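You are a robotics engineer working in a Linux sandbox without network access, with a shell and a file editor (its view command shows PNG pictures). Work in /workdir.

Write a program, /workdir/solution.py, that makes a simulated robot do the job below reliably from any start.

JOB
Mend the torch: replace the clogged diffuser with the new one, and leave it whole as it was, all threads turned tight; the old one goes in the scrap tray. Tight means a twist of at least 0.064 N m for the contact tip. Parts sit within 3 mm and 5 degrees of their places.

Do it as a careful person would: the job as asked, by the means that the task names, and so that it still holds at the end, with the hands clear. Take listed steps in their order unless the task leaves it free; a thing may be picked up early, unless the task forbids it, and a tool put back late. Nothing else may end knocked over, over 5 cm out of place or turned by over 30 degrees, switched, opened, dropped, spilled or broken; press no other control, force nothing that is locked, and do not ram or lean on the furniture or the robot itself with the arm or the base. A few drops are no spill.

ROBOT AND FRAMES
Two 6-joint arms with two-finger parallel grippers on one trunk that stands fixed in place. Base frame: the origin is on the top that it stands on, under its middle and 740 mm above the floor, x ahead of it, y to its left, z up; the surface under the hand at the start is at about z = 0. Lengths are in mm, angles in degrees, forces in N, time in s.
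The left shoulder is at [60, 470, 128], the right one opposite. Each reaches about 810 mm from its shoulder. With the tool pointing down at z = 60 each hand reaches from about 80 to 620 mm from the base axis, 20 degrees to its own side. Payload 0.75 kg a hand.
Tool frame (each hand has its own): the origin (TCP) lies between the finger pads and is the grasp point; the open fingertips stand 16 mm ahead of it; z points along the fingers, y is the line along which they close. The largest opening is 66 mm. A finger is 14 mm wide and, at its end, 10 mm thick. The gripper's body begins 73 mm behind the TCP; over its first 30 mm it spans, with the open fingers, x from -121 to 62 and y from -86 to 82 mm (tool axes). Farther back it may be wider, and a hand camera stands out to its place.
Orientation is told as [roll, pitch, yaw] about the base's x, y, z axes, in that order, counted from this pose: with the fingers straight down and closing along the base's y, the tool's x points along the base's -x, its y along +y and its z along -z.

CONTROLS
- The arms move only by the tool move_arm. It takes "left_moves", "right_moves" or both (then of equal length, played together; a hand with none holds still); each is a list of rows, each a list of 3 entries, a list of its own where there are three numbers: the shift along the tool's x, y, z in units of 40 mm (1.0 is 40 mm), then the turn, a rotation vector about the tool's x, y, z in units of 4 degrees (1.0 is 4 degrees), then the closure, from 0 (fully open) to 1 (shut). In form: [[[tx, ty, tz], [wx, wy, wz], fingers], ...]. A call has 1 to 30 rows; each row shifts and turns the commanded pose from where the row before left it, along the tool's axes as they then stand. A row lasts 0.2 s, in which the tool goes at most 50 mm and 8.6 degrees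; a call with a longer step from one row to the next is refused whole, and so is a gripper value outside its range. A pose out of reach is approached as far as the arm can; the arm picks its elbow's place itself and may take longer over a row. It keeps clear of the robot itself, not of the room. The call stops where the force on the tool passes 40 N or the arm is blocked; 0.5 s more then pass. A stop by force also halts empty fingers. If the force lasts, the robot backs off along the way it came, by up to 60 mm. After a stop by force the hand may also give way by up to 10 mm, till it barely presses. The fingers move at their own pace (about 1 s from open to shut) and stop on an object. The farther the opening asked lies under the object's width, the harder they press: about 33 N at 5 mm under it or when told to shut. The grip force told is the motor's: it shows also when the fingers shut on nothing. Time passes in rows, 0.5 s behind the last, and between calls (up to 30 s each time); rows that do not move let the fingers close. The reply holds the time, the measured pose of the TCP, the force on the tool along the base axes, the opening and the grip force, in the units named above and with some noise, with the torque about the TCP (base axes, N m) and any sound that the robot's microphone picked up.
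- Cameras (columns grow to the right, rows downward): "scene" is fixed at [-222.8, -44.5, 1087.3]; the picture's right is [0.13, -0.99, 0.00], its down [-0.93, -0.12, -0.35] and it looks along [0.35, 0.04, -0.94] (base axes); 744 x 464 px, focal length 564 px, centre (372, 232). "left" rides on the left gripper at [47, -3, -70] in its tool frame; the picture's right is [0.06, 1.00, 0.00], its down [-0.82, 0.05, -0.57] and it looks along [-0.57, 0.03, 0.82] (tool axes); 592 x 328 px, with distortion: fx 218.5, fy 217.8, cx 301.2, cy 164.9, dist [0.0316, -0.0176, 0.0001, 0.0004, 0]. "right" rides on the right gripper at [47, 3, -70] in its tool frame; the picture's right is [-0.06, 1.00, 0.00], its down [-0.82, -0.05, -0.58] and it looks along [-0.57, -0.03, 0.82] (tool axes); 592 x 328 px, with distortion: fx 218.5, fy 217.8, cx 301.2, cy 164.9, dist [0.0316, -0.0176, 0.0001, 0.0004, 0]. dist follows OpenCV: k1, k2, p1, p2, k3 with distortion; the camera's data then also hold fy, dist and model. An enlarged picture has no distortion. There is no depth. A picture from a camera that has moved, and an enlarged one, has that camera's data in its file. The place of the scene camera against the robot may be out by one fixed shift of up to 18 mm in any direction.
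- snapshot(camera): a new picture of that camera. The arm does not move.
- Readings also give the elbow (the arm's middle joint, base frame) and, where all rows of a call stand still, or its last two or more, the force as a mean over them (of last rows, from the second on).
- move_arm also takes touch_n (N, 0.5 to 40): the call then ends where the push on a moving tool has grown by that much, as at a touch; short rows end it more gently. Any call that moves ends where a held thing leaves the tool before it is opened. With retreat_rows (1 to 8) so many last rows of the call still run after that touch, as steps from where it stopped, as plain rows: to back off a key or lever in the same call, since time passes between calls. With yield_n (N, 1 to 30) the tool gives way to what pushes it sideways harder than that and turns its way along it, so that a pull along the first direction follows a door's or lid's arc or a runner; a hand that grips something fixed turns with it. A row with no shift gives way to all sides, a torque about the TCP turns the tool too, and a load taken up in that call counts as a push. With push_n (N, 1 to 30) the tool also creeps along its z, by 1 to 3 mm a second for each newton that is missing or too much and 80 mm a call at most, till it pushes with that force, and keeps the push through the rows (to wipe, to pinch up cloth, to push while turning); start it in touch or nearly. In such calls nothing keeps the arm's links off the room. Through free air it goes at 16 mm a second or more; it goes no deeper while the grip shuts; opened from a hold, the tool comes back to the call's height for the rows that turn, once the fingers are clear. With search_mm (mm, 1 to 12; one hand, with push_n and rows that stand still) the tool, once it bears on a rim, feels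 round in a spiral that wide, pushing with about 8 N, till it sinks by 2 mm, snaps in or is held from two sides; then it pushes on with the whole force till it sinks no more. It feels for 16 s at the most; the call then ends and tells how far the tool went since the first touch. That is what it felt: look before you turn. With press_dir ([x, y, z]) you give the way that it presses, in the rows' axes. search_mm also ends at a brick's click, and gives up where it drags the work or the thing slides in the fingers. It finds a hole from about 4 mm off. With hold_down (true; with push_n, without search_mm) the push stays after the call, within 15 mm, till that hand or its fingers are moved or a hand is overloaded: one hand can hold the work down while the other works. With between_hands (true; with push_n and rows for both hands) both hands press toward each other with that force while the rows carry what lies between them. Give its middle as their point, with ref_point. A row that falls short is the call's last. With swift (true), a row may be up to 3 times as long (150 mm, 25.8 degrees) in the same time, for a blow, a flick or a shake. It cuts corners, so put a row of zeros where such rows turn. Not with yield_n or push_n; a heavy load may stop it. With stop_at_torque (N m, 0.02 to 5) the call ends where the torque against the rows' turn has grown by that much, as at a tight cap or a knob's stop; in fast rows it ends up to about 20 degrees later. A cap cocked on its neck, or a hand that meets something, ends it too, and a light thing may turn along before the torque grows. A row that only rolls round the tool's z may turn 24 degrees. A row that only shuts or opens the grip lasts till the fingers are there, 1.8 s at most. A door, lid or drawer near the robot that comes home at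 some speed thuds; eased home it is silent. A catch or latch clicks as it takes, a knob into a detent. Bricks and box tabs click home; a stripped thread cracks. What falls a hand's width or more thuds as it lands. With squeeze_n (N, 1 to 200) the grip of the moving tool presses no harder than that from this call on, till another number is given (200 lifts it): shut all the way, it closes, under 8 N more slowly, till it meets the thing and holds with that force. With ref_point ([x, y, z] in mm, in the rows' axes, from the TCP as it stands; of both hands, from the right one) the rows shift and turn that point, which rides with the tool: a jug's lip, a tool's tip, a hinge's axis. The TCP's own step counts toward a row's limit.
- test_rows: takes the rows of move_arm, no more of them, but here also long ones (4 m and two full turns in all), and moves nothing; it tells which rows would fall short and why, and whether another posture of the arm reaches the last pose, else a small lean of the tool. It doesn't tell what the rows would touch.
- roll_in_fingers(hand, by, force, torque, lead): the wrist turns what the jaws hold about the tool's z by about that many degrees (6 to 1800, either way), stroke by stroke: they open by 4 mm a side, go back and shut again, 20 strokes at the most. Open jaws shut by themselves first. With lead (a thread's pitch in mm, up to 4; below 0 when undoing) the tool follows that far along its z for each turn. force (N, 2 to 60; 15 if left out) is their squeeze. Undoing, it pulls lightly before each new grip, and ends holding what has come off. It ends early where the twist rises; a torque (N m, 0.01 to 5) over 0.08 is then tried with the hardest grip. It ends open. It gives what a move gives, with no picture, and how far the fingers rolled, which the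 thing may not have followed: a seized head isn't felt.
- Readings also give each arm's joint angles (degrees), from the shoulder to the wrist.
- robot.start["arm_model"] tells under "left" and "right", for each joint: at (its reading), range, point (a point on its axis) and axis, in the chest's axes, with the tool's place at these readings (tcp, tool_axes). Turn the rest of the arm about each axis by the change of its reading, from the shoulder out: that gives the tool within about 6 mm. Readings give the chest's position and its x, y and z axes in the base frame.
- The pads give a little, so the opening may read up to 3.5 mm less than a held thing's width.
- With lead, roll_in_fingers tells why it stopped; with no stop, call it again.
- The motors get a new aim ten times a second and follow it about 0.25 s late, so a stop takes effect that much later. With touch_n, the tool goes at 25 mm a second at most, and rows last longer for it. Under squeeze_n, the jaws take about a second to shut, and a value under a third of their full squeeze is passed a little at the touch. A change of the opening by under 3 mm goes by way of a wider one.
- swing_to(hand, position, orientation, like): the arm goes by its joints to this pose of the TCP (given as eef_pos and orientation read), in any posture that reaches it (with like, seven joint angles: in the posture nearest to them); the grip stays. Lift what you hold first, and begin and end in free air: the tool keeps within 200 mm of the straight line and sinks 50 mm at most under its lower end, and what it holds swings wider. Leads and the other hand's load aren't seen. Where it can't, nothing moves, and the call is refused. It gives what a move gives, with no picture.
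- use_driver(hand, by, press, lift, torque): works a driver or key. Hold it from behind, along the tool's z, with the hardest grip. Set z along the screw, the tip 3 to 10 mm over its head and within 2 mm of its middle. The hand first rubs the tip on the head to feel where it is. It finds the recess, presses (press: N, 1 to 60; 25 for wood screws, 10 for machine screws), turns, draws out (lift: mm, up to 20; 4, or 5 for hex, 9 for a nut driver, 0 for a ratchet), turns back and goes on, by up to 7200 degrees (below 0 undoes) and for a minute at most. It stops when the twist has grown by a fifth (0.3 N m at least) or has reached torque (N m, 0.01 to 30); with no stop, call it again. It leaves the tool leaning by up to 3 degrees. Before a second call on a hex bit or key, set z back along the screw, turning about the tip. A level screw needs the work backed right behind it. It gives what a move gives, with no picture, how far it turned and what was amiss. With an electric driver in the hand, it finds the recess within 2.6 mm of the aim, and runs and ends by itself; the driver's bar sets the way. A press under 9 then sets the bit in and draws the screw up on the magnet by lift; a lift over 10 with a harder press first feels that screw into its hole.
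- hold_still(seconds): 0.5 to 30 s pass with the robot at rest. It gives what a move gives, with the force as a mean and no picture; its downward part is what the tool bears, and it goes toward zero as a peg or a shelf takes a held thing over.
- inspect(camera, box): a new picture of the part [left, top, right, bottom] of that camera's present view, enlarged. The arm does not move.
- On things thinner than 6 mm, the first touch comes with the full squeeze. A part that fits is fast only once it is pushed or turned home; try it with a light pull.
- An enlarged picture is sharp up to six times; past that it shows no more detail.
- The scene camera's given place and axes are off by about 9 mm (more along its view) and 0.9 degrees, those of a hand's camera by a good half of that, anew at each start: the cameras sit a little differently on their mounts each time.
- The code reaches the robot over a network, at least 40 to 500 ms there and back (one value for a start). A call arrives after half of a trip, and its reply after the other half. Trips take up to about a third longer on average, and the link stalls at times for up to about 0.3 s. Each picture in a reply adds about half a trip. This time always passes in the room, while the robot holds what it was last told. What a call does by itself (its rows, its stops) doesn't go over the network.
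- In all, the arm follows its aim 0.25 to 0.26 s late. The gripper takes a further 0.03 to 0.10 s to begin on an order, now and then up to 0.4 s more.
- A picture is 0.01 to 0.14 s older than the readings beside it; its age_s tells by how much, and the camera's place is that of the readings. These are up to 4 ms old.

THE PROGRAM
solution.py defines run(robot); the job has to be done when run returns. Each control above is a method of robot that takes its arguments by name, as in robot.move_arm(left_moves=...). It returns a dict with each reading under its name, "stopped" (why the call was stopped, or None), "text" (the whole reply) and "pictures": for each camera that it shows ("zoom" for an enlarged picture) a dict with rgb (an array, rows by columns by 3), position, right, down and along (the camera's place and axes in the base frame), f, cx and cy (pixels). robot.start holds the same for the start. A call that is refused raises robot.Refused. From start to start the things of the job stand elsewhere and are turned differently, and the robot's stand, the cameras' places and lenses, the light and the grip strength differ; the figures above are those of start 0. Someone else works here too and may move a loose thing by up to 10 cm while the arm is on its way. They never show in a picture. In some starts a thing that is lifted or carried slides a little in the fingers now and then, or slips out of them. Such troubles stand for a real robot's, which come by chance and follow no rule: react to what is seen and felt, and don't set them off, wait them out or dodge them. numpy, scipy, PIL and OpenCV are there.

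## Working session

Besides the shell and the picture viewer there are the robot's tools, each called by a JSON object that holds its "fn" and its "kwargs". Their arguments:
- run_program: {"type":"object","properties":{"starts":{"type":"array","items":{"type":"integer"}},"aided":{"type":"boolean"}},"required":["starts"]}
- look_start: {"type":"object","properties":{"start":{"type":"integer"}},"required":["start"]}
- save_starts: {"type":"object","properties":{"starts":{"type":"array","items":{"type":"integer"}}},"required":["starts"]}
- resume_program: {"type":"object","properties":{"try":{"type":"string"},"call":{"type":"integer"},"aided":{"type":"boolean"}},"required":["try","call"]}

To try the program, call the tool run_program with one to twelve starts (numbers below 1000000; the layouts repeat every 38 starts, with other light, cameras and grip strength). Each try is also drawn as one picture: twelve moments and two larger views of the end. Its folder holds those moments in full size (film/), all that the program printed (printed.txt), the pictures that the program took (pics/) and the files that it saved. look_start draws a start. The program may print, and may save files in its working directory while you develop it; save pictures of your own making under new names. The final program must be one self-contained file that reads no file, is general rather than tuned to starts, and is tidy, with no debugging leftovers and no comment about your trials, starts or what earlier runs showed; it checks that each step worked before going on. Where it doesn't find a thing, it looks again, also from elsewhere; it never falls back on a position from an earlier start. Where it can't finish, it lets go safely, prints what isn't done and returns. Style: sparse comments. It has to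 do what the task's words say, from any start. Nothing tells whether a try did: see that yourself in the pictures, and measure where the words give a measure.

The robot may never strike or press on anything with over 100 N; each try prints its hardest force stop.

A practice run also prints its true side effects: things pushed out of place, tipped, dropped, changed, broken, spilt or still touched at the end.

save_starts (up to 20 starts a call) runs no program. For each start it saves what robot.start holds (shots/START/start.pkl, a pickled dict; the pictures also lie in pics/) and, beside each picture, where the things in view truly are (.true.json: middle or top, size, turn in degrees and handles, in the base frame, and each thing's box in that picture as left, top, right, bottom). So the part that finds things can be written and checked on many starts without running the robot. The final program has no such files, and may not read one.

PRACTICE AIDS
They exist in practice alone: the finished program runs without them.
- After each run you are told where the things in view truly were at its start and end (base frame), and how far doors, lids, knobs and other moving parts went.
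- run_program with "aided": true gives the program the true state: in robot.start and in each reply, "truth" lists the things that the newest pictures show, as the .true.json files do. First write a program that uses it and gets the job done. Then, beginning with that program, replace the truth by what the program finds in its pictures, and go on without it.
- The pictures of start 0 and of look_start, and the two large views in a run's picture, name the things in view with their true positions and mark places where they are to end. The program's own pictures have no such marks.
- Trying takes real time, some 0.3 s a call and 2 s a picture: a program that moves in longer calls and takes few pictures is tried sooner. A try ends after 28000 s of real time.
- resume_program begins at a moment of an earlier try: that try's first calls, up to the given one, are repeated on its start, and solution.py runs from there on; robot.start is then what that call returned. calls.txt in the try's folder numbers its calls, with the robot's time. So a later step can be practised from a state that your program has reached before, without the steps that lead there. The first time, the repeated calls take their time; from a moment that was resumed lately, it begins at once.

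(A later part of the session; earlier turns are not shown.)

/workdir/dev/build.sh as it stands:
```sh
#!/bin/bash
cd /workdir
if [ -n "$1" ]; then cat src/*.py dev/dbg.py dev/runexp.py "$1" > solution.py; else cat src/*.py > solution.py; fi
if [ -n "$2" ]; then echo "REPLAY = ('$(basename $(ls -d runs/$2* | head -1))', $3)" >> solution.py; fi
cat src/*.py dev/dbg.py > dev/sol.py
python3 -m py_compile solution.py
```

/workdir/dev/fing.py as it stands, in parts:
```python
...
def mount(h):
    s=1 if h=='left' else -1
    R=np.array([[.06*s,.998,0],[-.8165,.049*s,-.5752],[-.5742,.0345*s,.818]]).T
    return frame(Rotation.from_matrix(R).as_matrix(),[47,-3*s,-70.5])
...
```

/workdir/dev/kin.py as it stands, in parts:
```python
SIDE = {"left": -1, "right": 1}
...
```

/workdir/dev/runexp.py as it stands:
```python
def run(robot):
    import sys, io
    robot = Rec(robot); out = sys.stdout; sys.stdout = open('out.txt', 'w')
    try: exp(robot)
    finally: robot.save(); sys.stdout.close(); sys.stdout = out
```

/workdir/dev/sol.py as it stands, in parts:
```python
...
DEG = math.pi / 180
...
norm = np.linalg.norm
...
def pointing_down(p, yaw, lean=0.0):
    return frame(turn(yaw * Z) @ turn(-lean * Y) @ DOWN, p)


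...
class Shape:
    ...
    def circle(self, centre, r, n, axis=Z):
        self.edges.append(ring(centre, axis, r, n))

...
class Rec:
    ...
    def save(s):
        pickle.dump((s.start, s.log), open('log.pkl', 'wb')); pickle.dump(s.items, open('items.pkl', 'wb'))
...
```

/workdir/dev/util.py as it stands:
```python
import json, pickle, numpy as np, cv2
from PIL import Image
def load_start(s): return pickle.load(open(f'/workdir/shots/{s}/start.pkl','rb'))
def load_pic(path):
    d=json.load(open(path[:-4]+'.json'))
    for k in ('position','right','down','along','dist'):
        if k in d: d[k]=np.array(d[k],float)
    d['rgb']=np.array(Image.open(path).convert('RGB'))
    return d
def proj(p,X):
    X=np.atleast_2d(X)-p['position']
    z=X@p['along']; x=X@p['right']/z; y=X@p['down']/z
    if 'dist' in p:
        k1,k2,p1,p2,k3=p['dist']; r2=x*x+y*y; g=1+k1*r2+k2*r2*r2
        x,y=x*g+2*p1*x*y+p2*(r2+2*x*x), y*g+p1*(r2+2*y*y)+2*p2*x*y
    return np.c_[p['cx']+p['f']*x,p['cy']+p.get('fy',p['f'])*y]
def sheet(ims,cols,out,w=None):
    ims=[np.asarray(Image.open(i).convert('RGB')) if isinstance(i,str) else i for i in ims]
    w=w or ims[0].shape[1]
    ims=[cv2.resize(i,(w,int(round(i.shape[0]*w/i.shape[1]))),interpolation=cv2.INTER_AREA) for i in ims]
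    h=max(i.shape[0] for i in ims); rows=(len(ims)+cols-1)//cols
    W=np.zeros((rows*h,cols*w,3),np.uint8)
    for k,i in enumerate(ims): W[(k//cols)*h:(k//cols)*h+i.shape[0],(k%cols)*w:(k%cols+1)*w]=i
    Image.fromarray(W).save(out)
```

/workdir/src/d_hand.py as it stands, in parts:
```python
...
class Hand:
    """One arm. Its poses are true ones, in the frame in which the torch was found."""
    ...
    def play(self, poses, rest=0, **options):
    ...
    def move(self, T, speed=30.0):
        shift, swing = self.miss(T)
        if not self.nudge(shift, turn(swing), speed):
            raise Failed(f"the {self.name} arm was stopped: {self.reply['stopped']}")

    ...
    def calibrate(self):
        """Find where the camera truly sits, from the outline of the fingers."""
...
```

{"fn": "run_program", "kwargs": {"starts": [1,15,31,24,28,34,5,11,14,26,16,18], "aided": true}}

```text
start 1: the program crashed; ended at 21 s after 10 calls; force stops 0; side effects: none; picture: runs/020_start1/film.png
truly, at the start (base frame, mm): steel gas nozzle middle [145.0, -10.0, 163.0], turned -90.0 degrees; scrap tray top [165.0, -270.0, 4.0], turned -90.0 degrees; leaflet middle [378.0, -52.0, 133.0], turned -84.0 degrees; scrap tray middle [165.0, -270.0, 15.0], turned -90.0 degrees; tip block middle [165.0, -140.0, 8.0], turned -90.0 degrees
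truly, at the end (base frame, mm): new diffuser middle [224.0, 89.0, 11.0], turned -147.0 degrees; steel gas nozzle middle [145.0, -10.0, 163.0], turned -90.0 degrees; scrap tray top [165.0, -270.0, 4.0], turned -90.0 degrees; scrap tray middle [165.0, -270.0, 15.0], turned -90.0 degrees; tip block middle [165.0, -140.0, 8.0], turned -90.0 degrees; leaflet middle [378.0, -52.0, 133.0], turned -84.0 degrees
Traceback (most recent call last):
  File "solution.py", line 660, in run
    try: exp(robot)
         ~~~^^^^^^^
  File "solution.py", line 666, in exp
    h.move(pointing_down([120, -260*s, 345], 85*s*DEG, 28*DEG)); h.play([], 2); print(h.calibrate(), h.mount[:3,3])
    ~~~~~~^^^^^^^^^^^^^^^^^^^^^^^^^^^^^^^^^^^^^^^^^^^^^^^^^^^^^
  File "solution.py", line 499, in move
    raise Failed(f"the {self.name} arm was stopped: {self.reply['stopped']}")
<run_path>.Failed: the right arm was stopped: stopped in row 7 (right hand): the arm was blocked (upper arm on something outside); the commanded pose is now the measured one

start 15: the program crashed; ended at 20 s after 10 calls; force stops 0; side effects: none; picture: runs/020_start15/film.png
truly, at the start (base frame, mm): steel gas nozzle middle [145.0, -10.0, 163.0], turned -90.0 degrees; scrap tray top [165.0, -270.0, 4.0], turned -90.0 degrees; scrap tray middle [165.0, -270.0, 15.0], turned -90.0 degrees; tip block middle [165.0, -140.0, 8.0], turned -90.0 degrees; leaflet middle [417.0, 117.0, 133.0], turned -74.0 degrees
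truly, at the end (base frame, mm): new diffuser middle [64.0, -192.0, 11.0], turned -32.0 degrees; steel gas nozzle middle [145.0, -10.0, 163.0], turned -90.0 degrees; scrap tray top [165.0, -270.0, 4.0], turned -90.0 degrees; scrap tray middle [165.0, -270.0, 15.0], turned -90.0 degrees; tip block middle [165.0, -140.0, 8.0], turned -90.0 degrees; leaflet middle [417.0, 117.0, 133.0], turned -74.0 degrees
Traceback (most recent call last):
  File "solution.py", line 660, in run
    try: exp(robot)
         ~~~^^^^^^^
  File "solution.py", line 666, in exp
    h.move(pointing_down([120, -260*s, 345], 85*s*DEG, 28*DEG)); h.play([], 2); print(h.calibrate(), h.mount[:3,3])
    ~~~~~~^^^^^^^^^^^^^^^^^^^^^^^^^^^^^^^^^^^^^^^^^^^^^^^^^^^^^
  File "solution.py", line 499, in move
    raise Failed(f"the {self.name} arm was stopped: {self.reply['stopped']}")
<run_path>.Failed: the right arm was stopped: stopped in row 7 (right hand): the arm was blocked (upper arm on something outside); the commanded pose is now the measured one

start 31: the program crashed; ended at 23 s after 10 calls; force stops 0; side effects: none; picture: runs/020_start31/film.png
truly, at the start (base frame, mm): new diffuser middle [225.0, 66.0, 11.0], turned -94.0 degrees; steel gas nozzle middle [145.0, -10.0, 163.0], turned -90.0 degrees; scrap tray top [165.0, -270.0, 4.0], turned -90.0 degrees; leaflet middle [396.0, -137.0, 133.0], turned -105.0 degrees; tip block middle [165.0, -140.0, 8.0], turned -90.0 degrees; scrap tray middle [165.0, -270.0, 15.0], turned -90.0 degrees
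truly, at the end (base frame, mm): new diffuser middle [225.0, 66.0, 11.0], turned -94.0 degrees; steel gas nozzle middle [145.0, -10.0, 163.0], turned -90.0 degrees; scrap tray top [165.0, -270.0, 4.0], turned -90.0 degrees; scrap tray middle [165.0, -270.0, 15.0], turned -90.0 degrees; tip block middle [165.0, -140.0, 8.0], turned -90.0 degrees; leaflet middle [396.0, -137.0, 133.0], turned -105.0 degrees
Traceback (most recent call last):
  File "solution.py", line 660, in run
    try: exp(robot)
         ~~~^^^^^^^
  File "solution.py", line 666, in exp
    h.move(pointing_down([120, -260*s, 345], 85*s*DEG, 28*DEG)); h.play([], 2); print(h.calibrate(), h.mount[:3,3])
    ~~~~~~^^^^^^^^^^^^^^^^^^^^^^^^^^^^^^^^^^^^^^^^^^^^^^^^^^^^^
  File "solution.py", line 499, in move
    raise Failed(f"the {self.name} arm was stopped: {self.reply['stopped']}")
<run_path>.Failed: the right arm was stopped: stopped in row 7 (right hand): the arm was blocked (upper arm on something outside); the commanded pose is now the measured one

start 24: the program crashed; ended at 19 s after 10 calls; force stops 0; side effects: none; picture: runs/020_start24/film.png
truly, at the start (base frame, mm): new diffuser middle [79.0, -231.0, 11.0], turned -155.0 degrees; steel gas nozzle middle [145.0, -10.0, 163.0], turned -90.0 degrees; scrap tray top [48.0, -122.0, 4.0], turned 179.0 degrees; leaflet middle [346.0, -74.0, 133.0], turned -97.0 degrees; tip block middle [165.0, -140.0, 8.0], turned -90.0 degrees
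truly, at the end (base frame, mm): new diffuser middle [79.0, -231.0, 11.0], turned -155.0 degrees; steel gas nozzle middle [145.0, -10.0, 163.0], turned -90.0 degrees; scrap tray top [48.0, -122.0, 4.0], turned 179.0 degrees; tip block middle [165.0, -140.0, 8.0], turned -90.0 degrees; scrap tray middle [48.0, -122.0, 15.0], turned 179.0 degrees; leaflet middle [346.0, -74.0, 133.0], turned -97.0 degrees
Traceback (most recent call last):
  File "solution.py", line 660, in run
    try: exp(robot)
         ~~~^^^^^^^
  File "solution.py", line 666, in exp
    h.move(pointing_down([120, -260*s, 345], 85*s*DEG, 28*DEG)); h.play([], 2); print(h.calibrate(), h.mount[:3,3])
    ~~~~~~^^^^^^^^^^^^^^^^^^^^^^^^^^^^^^^^^^^^^^^^^^^^^^^^^^^^^
  File "solution.py", line 499, in move
    raise Failed(f"the {self.name} arm was stopped: {self.reply['stopped']}")
<run_path>.Failed: the right arm was stopped: stopped in row 7 (right hand): the arm was blocked (upper arm on something outside); the commanded pose is now the measured one

start 28: the program crashed; ended at 22 s after 10 calls; force stops 0; side effects: none; picture: runs/020_start28/film.png
truly, at the start (base frame, mm): new diffuser middle [-1.0, -102.0, 11.0], turned -47.0 degrees; steel gas nozzle middle [145.0, -10.0, 163.0], turned -90.0 degrees; scrap tray top [165.0, -270.0, 4.0], turned -90.0 degrees; scrap tray middle [165.0, -270.0, 15.0], turned -90.0 degrees; tip block middle [165.0, -140.0, 8.0], turned -90.0 degrees; leaflet middle [441.0, -70.0, 133.0], turned -107.0 degrees
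truly, at the end (base frame, mm): new diffuser middle [-1.0, -102.0, 11.0], turned -47.0 degrees; steel gas nozzle middle [145.0, -10.0, 163.0], turned -90.0 degrees; scrap tray top [165.0, -270.0, 4.0], turned -90.0 degrees; scrap tray middle [165.0, -270.0, 15.0], turned -90.0 degrees; tip block middle [165.0, -140.0, 8.0], turned -90.0 degrees
Traceback (most recent call last):
  File "solution.py", line 660, in run
    try: exp(robot)
         ~~~^^^^^^^
  File "solution.py", line 666, in exp
    h.move(pointing_down([120, -260*s, 345], 85*s*DEG, 28*DEG)); h.play([], 2); print(h.calibrate(), h.mount[:3,3])
    ~~~~~~^^^^^^^^^^^^^^^^^^^^^^^^^^^^^^^^^^^^^^^^^^^^^^^^^^^^^
  File "solution.py", line 499, in move
    raise Failed(f"the {self.name} arm was stopped: {self.reply['stopped']}")
<run_path>.Failed: the right arm was stopped: stopped in row 6 (right hand): the arm was blocked (upper arm on something outside); the commanded pose is now the measured one

start 34: the program crashed; ended at 19 s after 10 calls; force stops 0; side effects: none; picture: runs/020_start34/film.png
truly, at the start (base frame, mm): new diffuser middle [65.0, -258.0, 11.0], turned 153.0 degrees; steel gas nozzle middle [145.0, -10.0, 163.0], turned -90.0 degrees; scrap tray top [165.0, -270.0, 4.0], turned -90.0 degrees; scrap tray middle [165.0, -270.0, 15.0], turned -90.0 degrees; tip block middle [165.0, -140.0, 8.0], turned -90.0 degrees
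truly, at the end (base frame, mm): new diffuser middle [65.0, -258.0, 11.0], turned 153.0 degrees; steel gas nozzle middle [145.0, -10.0, 163.0], turned -90.0 degrees; scrap tray top [165.0, -270.0, 4.0], turned -90.0 degrees; scrap tray middle [165.0, -270.0, 15.0], turned -90.0 degrees; tip block middle [165.0, -140.0, 8.0], turned -90.0 degrees; leaflet middle [381.0, 110.0, 133.0], turned -81.0 degrees
Traceback (most recent call last):
  File "solution.py", line 660, in run
    try: exp(robot)
         ~~~^^^^^^^
  File "solution.py", line 666, in exp
    h.move(pointing_down([120, -260*s, 345], 85*s*DEG, 28*DEG)); h.play([], 2); print(h.calibrate(), h.mount[:3,3])
    ~~~~~~^^^^^^^^^^^^^^^^^^^^^^^^^^^^^^^^^^^^^^^^^^^^^^^^^^^^^
  File "solution.py", line 499, in move
    raise Failed(f"the {self.name} arm was stopped: {self.reply['stopped']}")
<run_path>.Failed: the right arm was stopped: stopped in row 7 (right hand): the arm was blocked (upper arm on something outside); the commanded pose is now the measured one

start 5: the program crashed; ended at 3 s after 1 calls; force stops 0; side effects: none; picture: runs/020_start5/film.png
truly, at the start (base frame, mm): new diffuser middle [192.0, 221.0, 11.0], turned 175.0 degrees; steel gas nozzle middle [105.0, -40.0, 163.0], turned 90.0 degrees; scrap tray top [85.0, 220.0, 4.0], turned 90.0 degrees; scrap tray middle [85.0, 220.0, 15.0], turned 90.0 degrees
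truly, at the end (base frame, mm): new diffuser middle [192.0, 221.0, 11.0], turned 175.0 degrees; steel gas nozzle middle [105.0, -40.0, 163.0], turned 90.0 degrees; scrap tray top [85.0, 220.0, 4.0], turned 90.0 degrees; scrap tray middle [85.0, 220.0, 15.0], turned 90.0 degrees; tip block middle [85.0, 90.0, 8.0], turned 90.0 degrees
Traceback (most recent call last):
  File "solution.py", line 660, in run
    try: exp(robot)
         ~~~^^^^^^^
  File "solution.py", line 665, in exp
    h.move(pointing_down([120, -280*s, 325], 75*s*DEG)); h.play([], 2); print(h.calibrate(), h.mount[:3,3])
    ~~~~~~^^^^^^^^^^^^^^^^^^^^^^^^^^^^^^^^^^^^^^^^^^^^^
  File "solution.py", line 499, in move
    raise Failed(f"the {self.name} arm was stopped: {self.reply['stopped']}")
<run_path>.Failed: the left arm was stopped: stopped in row 14 (left hand): the arm was blocked (upper arm on something outside); the commanded pose is now the measured one

start 11: the program crashed; ended at 4 s after 1 calls; force stops 0; side effects: none; picture: runs/020_start11/film.png
truly, at the start (base frame, mm): new diffuser middle [246.0, -34.0, 11.0], turned -146.0 degrees; contact tip middle [105.0, -40.0, 179.0], turned 90.0 degrees; steel gas nozzle middle [105.0, -40.0, 163.0], turned 90.0 degrees; scrap tray top [205.0, 162.0, 4.0], turned 75.0 degrees; tip block middle [85.0, 90.0, 8.0], turned 90.0 degrees
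truly, at the end (base frame, mm): new diffuser middle [246.0, -34.0, 11.0], turned -146.0 degrees; contact tip middle [105.0, -40.0, 179.0], turned 90.0 degrees; steel gas nozzle middle [105.0, -40.0, 163.0], turned 90.0 degrees; scrap tray top [205.0, 162.0, 4.0], turned 75.0 degrees; scrap tray middle [205.0, 162.0, 15.0], turned 75.0 degrees; tip block middle [85.0, 90.0, 8.0], turned 90.0 degrees
Traceback (most recent call last):
  File "solution.py", line 660, in run
    try: exp(robot)
         ~~~^^^^^^^
  File "solution.py", line 665, in exp
    h.move(pointing_down([120, -280*s, 325], 75*s*DEG)); h.play([], 2); print(h.calibrate(), h.mount[:3,3])
    ~~~~~~^^^^^^^^^^^^^^^^^^^^^^^^^^^^^^^^^^^^^^^^^^^^^
  File "solution.py", line 499, in move
    raise Failed(f"the {self.name} arm was stopped: {self.reply['stopped']}")
<run_path>.Failed: the left arm was stopped: stopped in row 14 (left hand): the arm was blocked (upper arm on something outside); the commanded pose is now the measured one

start 14: the program crashed; ended at 10 s after 4 calls; force stops 0; side effects: none; picture: runs/020_start14/film.png
truly, at the start (base frame, mm): new diffuser middle [139.0, 12.0, 11.0], turned -25.0 degrees; steel gas nozzle middle [55.0, 10.0, 163.0], turned 90.0 degrees; scrap tray top [35.0, 270.0, 4.0], turned 90.0 degrees; scrap tray middle [35.0, 270.0, 15.0], turned 90.0 degrees
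truly, at the end (base frame, mm): new diffuser middle [139.0, 12.0, 11.0], turned -25.0 degrees; steel gas nozzle middle [55.0, 10.0, 163.0], turned 90.0 degrees; scrap tray top [35.0, 270.0, 4.0], turned 90.0 degrees; scrap tray middle [35.0, 270.0, 15.0], turned 90.0 degrees; tip block middle [35.0, 140.0, 8.0], turned 90.0 degrees
Traceback (most recent call last):
  File "solution.py", line 660, in run
    try: exp(robot)
         ~~~^^^^^^^
  File "solution.py", line 666, in exp
    h.move(pointing_down([120, -260*s, 345], 85*s*DEG, 28*DEG)); h.play([], 2); print(h.calibrate(), h.mount[:3,3])
    ~~~~~~^^^^^^^^^^^^^^^^^^^^^^^^^^^^^^^^^^^^^^^^^^^^^^^^^^^^^
  File "solution.py", line 499, in move
    raise Failed(f"the {self.name} arm was stopped: {self.reply['stopped']}")
<run_path>.Failed: the left arm was stopped: stopped in row 7 (left hand): the arm was blocked (upper arm on something outside); the commanded pose is now the measured one

start 26: the program crashed; ended at 8 s after 4 calls; force stops 0; side effects: none; picture: runs/020_start26/film.png
truly, at the start (base frame, mm): new diffuser middle [156.0, 32.0, 11.0], turned 97.0 degrees; steel gas nozzle middle [55.0, 10.0, 163.0], turned 90.0 degrees; scrap tray top [173.0, 174.0, 4.0], turned 137.0 degrees; scrap tray middle [173.0, 174.0, 15.0], turned 137.0 degrees
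truly, at the end (base frame, mm): new diffuser middle [156.0, 32.0, 11.0], turned 97.0 degrees; steel gas nozzle middle [55.0, 10.0, 163.0], turned 90.0 degrees; scrap tray top [173.0, 174.0, 4.0], turned 137.0 degrees; scrap tray middle [173.0, 174.0, 15.0], turned 137.0 degrees; tip block middle [35.0, 140.0, 8.0], turned 90.0 degrees; leaflet middle [-221.0, 109.0, 133.0], turned 108.0 degrees
Traceback (most recent call last):
  File "solution.py", line 660, in run
    try: exp(robot)
         ~~~^^^^^^^
  File "solution.py", line 666, in exp
    h.move(pointing_down([120, -260*s, 345], 85*s*DEG, 28*DEG)); h.play([], 2); print(h.calibrate(), h.mount[:3,3])
    ~~~~~~^^^^^^^^^^^^^^^^^^^^^^^^^^^^^^^^^^^^^^^^^^^^^^^^^^^^^
  File "solution.py", line 499, in move
    raise Failed(f"the {self.name} arm was stopped: {self.reply['stopped']}")
<run_path>.Failed: the left arm was stopped: stopped in row 7 (left hand): the arm was blocked (upper arm on something outside); the commanded pose is now the measured one

start 16: the program crashed; ended at 4 s after 1 calls; force stops 0; side effects: none; picture: runs/020_start16/film.png
truly, at the start (base frame, mm): new diffuser middle [135.0, 42.0, 11.0], turned 131.0 degrees; steel gas nozzle middle [55.0, -40.0, 163.0], turned 90.0 degrees; scrap tray top [35.0, 220.0, 4.0], turned 90.0 degrees; scrap tray middle [35.0, 220.0, 15.0], turned 90.0 degrees; tip block middle [35.0, 90.0, 8.0], turned 90.0 degrees
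truly, at the end (base frame, mm): new diffuser middle [135.0, 42.0, 11.0], turned 131.0 degrees; steel gas nozzle middle [55.0, -40.0, 163.0], turned 90.0 degrees; scrap tray top [35.0, 220.0, 4.0], turned 90.0 degrees; scrap tray middle [35.0, 220.0, 15.0], turned 90.0 degrees; tip block middle [35.0, 90.0, 8.0], turned 90.0 degrees
Traceback (most recent call last):
  File "solution.py", line 660, in run
    try: exp(robot)
         ~~~^^^^^^^
  File "solution.py", line 665, in exp
    h.move(pointing_down([120, -280*s, 325], 75*s*DEG)); h.play([], 2); print(h.calibrate(), h.mount[:3,3])
    ~~~~~~^^^^^^^^^^^^^^^^^^^^^^^^^^^^^^^^^^^^^^^^^^^^^
  File "solution.py", line 499, in move
    raise Failed(f"the {self.name} arm was stopped: {self.reply['stopped']}")
<run_path>.Failed: the left arm was stopped: stopped in row 19 (left hand): the arm was blocked (upper arm on something outside); the commanded pose is now the measured one

start 18: the program crashed; ended at 3 s after 1 calls; force stops 0; side effects: none; picture: runs/020_start18/film.png
truly, at the start (base frame, mm): new diffuser middle [201.0, -28.0, 11.0], turned -67.0 degrees; steel gas nozzle middle [55.0, -40.0, 163.0], turned 90.0 degrees; scrap tray top [148.0, 170.0, 4.0], turned -173.0 degrees
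truly, at the end (base frame, mm): new diffuser middle [201.0, -28.0, 11.0], turned -67.0 degrees; steel gas nozzle middle [55.0, -40.0, 163.0], turned 90.0 degrees; scrap tray top [148.0, 170.0, 4.0], turned -173.0 degrees; scrap tray middle [148.0, 170.0, 15.0], turned -173.0 degrees
Traceback (most recent call last):
  File "solution.py", line 660, in run
    try: exp(robot)
         ~~~^^^^^^^
  File "solution.py", line 665, in exp
    h.move(pointing_down([120, -280*s, 325], 75*s*DEG)); h.play([], 2); print(h.calibrate(), h.mount[:3,3])
    ~~~~~~^^^^^^^^^^^^^^^^^^^^^^^^^^^^^^^^^^^^^^^^^^^^^
  File "solution.py", line 499, in move
    raise Failed(f"the {self.name} arm was stopped: {self.reply['stopped']}")
<run_path>.Failed: the left arm was stopped: stopped in row 14 (left hand): the arm was blocked (upper arm on something outside); the commanded pose is now the measured one
```

```bash
cd /workdir && python3 - <<'EOF'
import sys,glob; sys.path.insert(0,'dev')
from sol import *
from util import *
for s in (1,28,5,11,14,26,16,18):
    start,log=pickle.load(open('runs/020_start%d/log.pkl'%s,'rb')); r=log[-1][3]; h='left' if 'left' in r['stopped'] else 'right'
    print(s,h,'elbow',r[h+'_elbow'],'q',r[h+'_joint angles'],'F',r[h+'_contact_force'],'| start',start['left_eef_pos'],start['right_eef_pos'],start['left_elbow'],start['right_elbow'])
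print(open('runs/020_start5/out.txt').read(), open('runs/020_start1/out.txt').read())
sheet(['runs/020_start5/film/'+sorted(__import__('os').listdir('runs/020_start5/film'))[-1],'runs/020_start1/film/'+sorted(__import__('os').listdir('runs/020_start1/film'))[-1]],2,'pics/t.png',800)
EOF
```

```text
1 right elbow [23.3, -576.6, 411.4] q [70.8, -33.3, 0.0, 100.6, 2.8, 98.7, -9.3] F [-0.4, -0.3, -0.6] | start [300.8, 469.9, 344.3] [287.5, -205.0, 349.3] [25.8, 466.6, 432.7] [112.3, -409.1, 425.8]
28 right elbow [24.1, -573.4, 410.3] q [71.5, -32.3, 0.0, 100.2, 2.0, 100.4, -7.8] F [-0.2, -1.1, -3.0] | start [300.5, 469.7, 325.5] [264.3, -324.7, 373.2] [16.9, 467.8, 430.5] [46.3, -479.5, 433.0]
5 left elbow [4.6, 518.4, 426.0] q [41.2, -24.9, 0.0, 93.1, -0.1, 112.5, 5.0] F [0.0, 0.1, -2.5] | start [300.0, 389.0, 349.7] [300.9, -470.1, 325.5] [40.5, 477.4, 433.7] [18.4, -471.1, 429.7]
11 left elbow [-21.2, 519.4, 419.7] q [32.0, -29.4, 0.0, 97.7, 0.4, 113.2, -5.4] F [1.3, 2.4, -1.4] | start [301.2, 470.4, 344.4] [257.8, -129.3, 348.4] [24.3, 471.2, 432.8] [129.2, -352.5, 403.0]
14 left elbow [24.5, 577.1, 412.8] q [71.2, -32.8, 0.0, 100.5, 2.4, 98.8, -9.3] F [0.8, 0.8, -3.5] | start [256.0, 396.9, 350.3] [300.6, -469.5, 324.8] [0.9, 490.3, 430.7] [15.3, -471.5, 431.0]
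26 left elbow [21.8, 575.2, 411.0] q [71.5, -32.9, 0.0, 100.3, 2.1, 99.5, -8.1] F [0.3, 0.1, -1.0] | start [314.4, 276.6, 349.5] [300.4, -470.1, 325.0] [93.7, 442.0, 430.4] [20.0, -471.0, 432.5]
16 left elbow [36.5, 526.3, 429.0] q [65.4, -22.2, 0.0, 92.8, -0.2, 110.0, 5.6] F [0.0, 0.0, -1.3] | start [276.2, 221.7, 349.5] [300.7, -469.7, 325.0] [99.1, 427.0, 427.1] [17.6, -471.3, 430.0]
18 left elbow [-19.3, 520.2, 420.9] q [31.2, -29.3, 0.0, 96.6, -0.6, 113.5, -4.6] F [-1.4, 1.6, -1.7] | start [300.9, 469.7, 345.4] [303.8, -181.1, 349.3] [28.1, 471.8, 429.9] [130.2, -384.1, 412.1]
 True [ 53.07  -4.3  -67.65]
True [ 53.09  -4.38 -67.59]
True [ 47.53   1.35 -73.06]
```

```bash
cd /workdir
cut -c1-420 runs/004_start30/printed.txt | head -8; python3 - <<'EOF'
import sys; sys.path.insert(0,'dev')
from util import *
ims=[]
for s in (4,15,7,28):
    p=load_start(s)['pictures']['scene']; im=cv2.convertScaleAbs(p['rgb'],alpha=1.8); im=cv2.resize(im,None,fx=1.3,fy=1.3)
    def dot(P,r,col):
        u=proj(p,[P])[0]*1.3; d=(np.array(P)-p['position'])@p['along']; cv2.circle(im,(int(u[0]),int(u[1])),int(r*p['f']*1.3/d),col,1)
    for z in range(80,700,60): dot([-130*(z-60)/500,0,z],20,(255,255,0))
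    for z in (0,35):
        t=np.linspace(0,6.28,30); u=proj(p,np.c_[45*np.cos(t),45*np.sin(t),0*t+z])*1.3; cv2.polylines(im,[u.astype(np.int32)],True,(0,255,255),1)
    ims.append(im)
sheet(ims,2,'pics/t.png',800)
EOF
```

```text
left 0 every row is in reach
left -45 every row is in reach
left 45 every row is in reach
left -90 left hand would fall short: row 4, 5, 6, 7, 8, 9, 10, 11, 12 (row 4: joint 6 at its end (1 is at the shoulder); short by 42.0 mm and 17.0 degrees; no clear posture reaches the last pose from here; it does with the tool turned by [-10.0, 11.0, 0.0] degrees about the base axes)
left 90 every row is in reach
right 0 every row is in reach
right -45 every row is in reach
right 45 every row is in reach
```

View /workdir/pics/t.png

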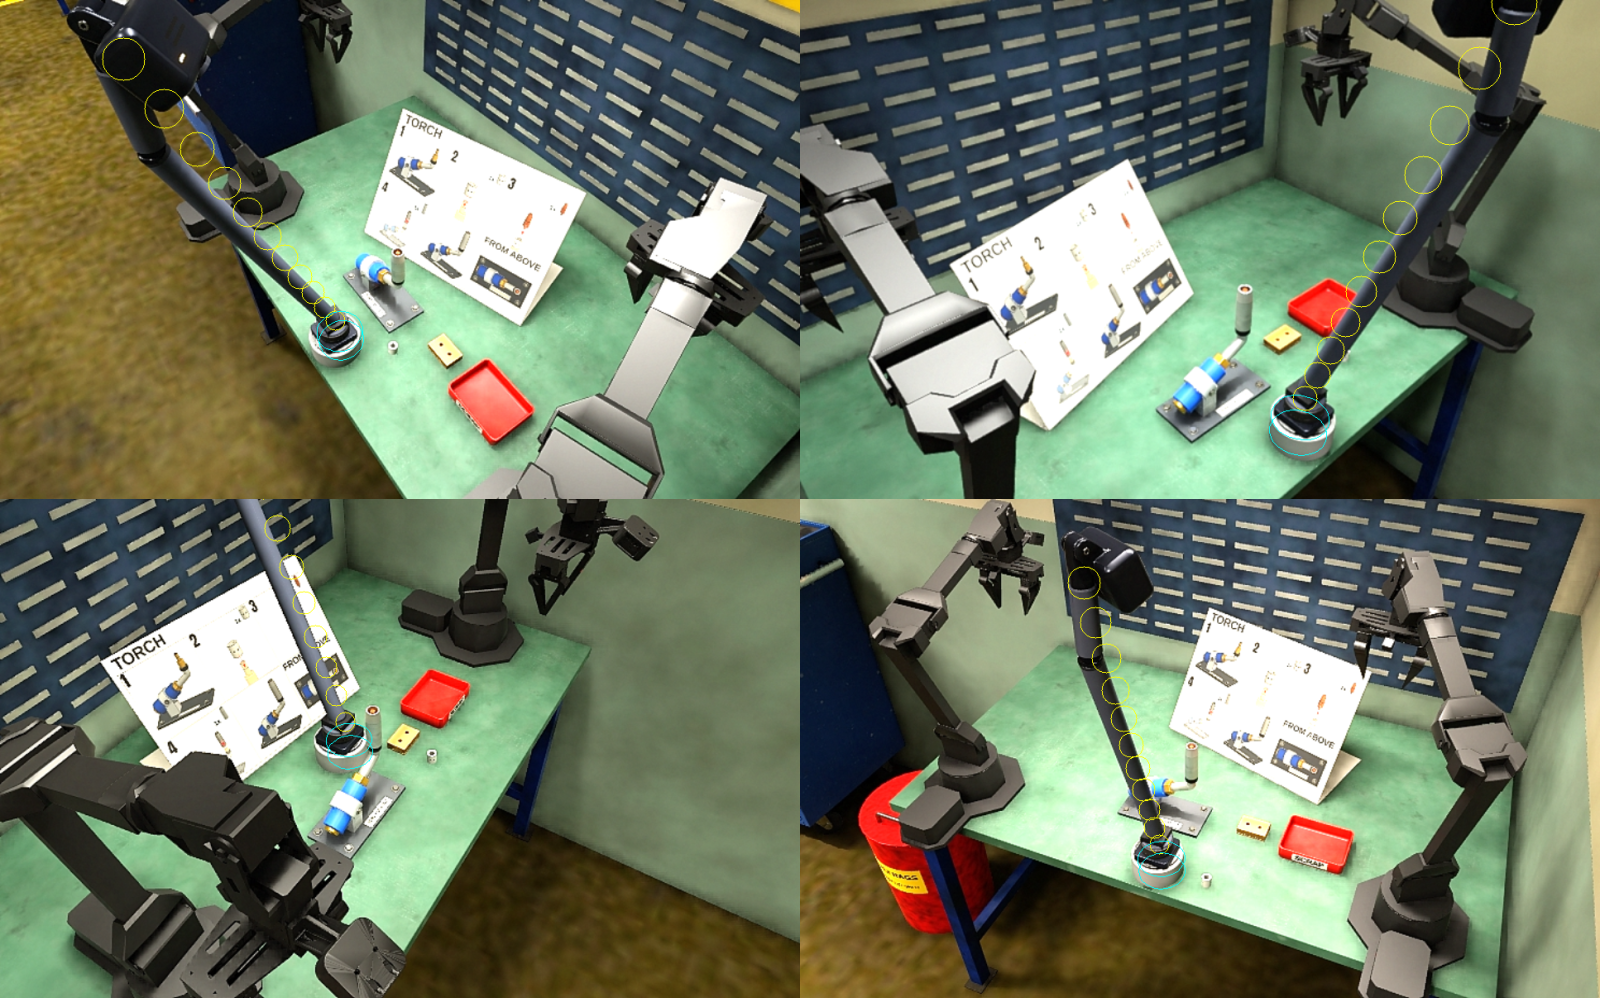

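```bash
cd /workdir && python3 - <<'EOF'
import sys; sys.path.insert(0,'dev')
from util import *
def tri(obs):
    A=np.zeros((3,3)); b=np.zeros(3)
    for s,(u,v) in obs.items():
        p=load_start(s)['pictures']['scene']; k=p['rgb'].shape[1]/800
        d=p['along']+p['right']*(u*k-p['cx'])/p['f']+p['down']*(v*k-p['cy'])/p['f']; d/=np.linalg.norm(d); M=np.eye(3)-np.outer(d,d); A+=M; b+=M@p['position']
    return np.linalg.solve(A,b).round()
print(tri({4:(153,155),15:(690,122),28:(292,160)}), tri({4:(325,310),15:(517,375),7:(338,215),28:(352,322)}))
EOF
cat > dev/e5.py <<'EOF'
def exp(robot):
    for n in ('left', 'right'):
        h = Hand(robot, n); s = h.side
        h.move(pointing_down([250, -260*s, 325], 50*s*DEG))
        h.move(pointing_down([130, -175*s, 320], 80*s*DEG)); h.play([], 2); print(h.calibrate(), h.mount[:3,3], h.reply[n + '_elbow'])
        h.move(pointing_down([130, -125*s, 335], 85*s*DEG, 22*DEG)); h.play([], 2); print(h.calibrate(), h.mount[:3,3], h.reply[n + '_elbow'])
        h.move(pointing_down([250, -260*s, 325], 50*s*DEG)); h.play([], 2); print(h.calibrate(), h.mount[:3,3], h.reply[n + '_elbow'])
    robot.snapshot(camera='scene')
EOF
python3 - <<'EOF'
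p='/workdir/dev/runexp.py'
open(p,'w').write('''def run(robot):
    import sys, traceback
    robot = Rec(robot); out = sys.stdout; sys.stdout = open('out.txt', 'w')
    try: exp(robot)
    except Exception as e: traceback.print_exc(file=sys.stdout); out.write('EXC %r\\n' % e)
    finally: robot.save(); sys.stdout.close(); sys.stdout = out
''')
EOF
dev/build.sh dev/e5.py
```

```text
[-169.   -1.  577.] [-13.  -3. 128.]
```

{"fn": "run_program", "kwargs": {"starts": [1,24,5,26], "aided": true}}

```text
start 1: the program ran to its end; ended at 36 s after 21 calls; force stops 0; side effects: none; picture: runs/021_start1/film.png
truly, at the start (base frame, mm): steel gas nozzle middle [145.0, -10.0, 163.0], turned -90.0 degrees; scrap tray top [165.0, -270.0, 4.0], turned -90.0 degrees; leaflet middle [378.0, -52.0, 133.0], turned -84.0 degrees; scrap tray middle [165.0, -270.0, 15.0], turned -90.0 degrees; tip block middle [165.0, -140.0, 8.0], turned -90.0 degrees
truly, at the end (base frame, mm): new diffuser middle [224.0, 89.0, 11.0], turned -147.0 degrees; steel gas nozzle middle [145.0, -10.0, 163.0], turned -90.0 degrees; scrap tray top [165.0, -270.0, 4.0], turned -90.0 degrees; scrap tray middle [165.0, -270.0, 15.0], turned -90.0 degrees; leaflet middle [378.0, -52.0, 133.0], turned -84.0 degrees; tip block middle [165.0, -140.0, 8.0], turned -90.0 degrees

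start 24: the program ran to its end; ended at 32 s after 21 calls; force stops 0; side effects: none; picture: runs/021_start24/film.png
truly, at the start (base frame, mm): new diffuser middle [79.0, -231.0, 11.0], turned -155.0 degrees; steel gas nozzle middle [145.0, -10.0, 163.0], turned -90.0 degrees; scrap tray top [48.0, -122.0, 4.0], turned 179.0 degrees; leaflet middle [346.0, -74.0, 133.0], turned -97.0 degrees; tip block middle [165.0, -140.0, 8.0], turned -90.0 degrees
truly, at the end (base frame, mm): new diffuser middle [79.0, -231.0, 11.0], turned -155.0 degrees; steel gas nozzle middle [145.0, -10.0, 163.0], turned -90.0 degrees; scrap tray top [48.0, -122.0, 4.0], turned 179.0 degrees; leaflet middle [346.0, -74.0, 133.0], turned -97.0 degrees; tip block middle [165.0, -140.0, 8.0], turned -90.0 degrees; scrap tray middle [48.0, -122.0, 15.0], turned 179.0 degrees

start 5: the program ran to its end; ended at 32 s after 21 calls; force stops 0; side effects: none; picture: runs/021_start5/film.png
truly, at the start (base frame, mm): new diffuser middle [192.0, 221.0, 11.0], turned 175.0 degrees; steel gas nozzle middle [105.0, -40.0, 163.0], turned 90.0 degrees; scrap tray top [85.0, 220.0, 4.0], turned 90.0 degrees; scrap tray middle [85.0, 220.0, 15.0], turned 90.0 degrees
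truly, at the end (base frame, mm): new diffuser middle [192.0, 221.0, 11.0], turned 175.0 degrees; contact tip middle [105.0, -40.0, 179.0], turned 90.0 degrees; steel gas nozzle middle [105.0, -40.0, 163.0], turned 90.0 degrees; scrap tray top [85.0, 220.0, 4.0], turned 90.0 degrees; scrap tray middle [85.0, 220.0, 15.0], turned 90.0 degrees; tip block middle [85.0, 90.0, 8.0], turned 90.0 degrees

start 26: the program ran to its end; ended at 33 s after 21 calls; force stops 0; side effects: none; picture: runs/021_start26/film.png
truly, at the start (base frame, mm): new diffuser middle [156.0, 32.0, 11.0], turned 97.0 degrees; steel gas nozzle middle [55.0, 10.0, 163.0], turned 90.0 degrees; scrap tray top [173.0, 174.0, 4.0], turned 137.0 degrees; scrap tray middle [173.0, 174.0, 15.0], turned 137.0 degrees
truly, at the end (base frame, mm): new diffuser middle [156.0, 32.0, 11.0], turned 97.0 degrees; contact tip middle [55.0, 10.0, 179.0], turned 90.0 degrees; steel gas nozzle middle [55.0, 10.0, 163.0], turned 90.0 degrees; scrap tray top [173.0, 174.0, 4.0], turned 137.0 degrees; scrap tray middle [173.0, 174.0, 15.0], turned 137.0 degrees; tip block middle [35.0, 140.0, 8.0], turned 90.0 degrees
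```

```bash
cd /workdir && cat runs/021_start5/out.txt; python3 - <<'EOF'
import sys,glob; sys.path.insert(0,'dev')
from util import *
ims=[]
for s in (1,24,5,26):
    start,log=pickle.load(open('runs/021_start%d/log.pkl'%s,'rb'))
    P=[list(e[3]['pictures'].values())[0]['rgb'] for e in log if e[0]=='snapshot']
    ims+=[P[0],P[1],P[3],P[4]]
sheet(ims,4,'pics/t.png',480); print('ok')
EOF
```

```text
True [ 43.06  -2.61 -69.49] [64.3, 453.5, 430.4]
True [ 43.2   -2.74 -69.55] [56.9, 472.7, 434.3]
True [ 43.07  -2.65 -69.49] [53.4, 476.1, 432.4]
True [ 47.29   0.97 -65.01] [64.6, -455.1, 434.0]
True [ 47.34   1.1  -64.97] [58.8, -474.5, 432.4]
True [ 47.37   0.95 -64.98] [55.8, -477.2, 433.0]
ok
```

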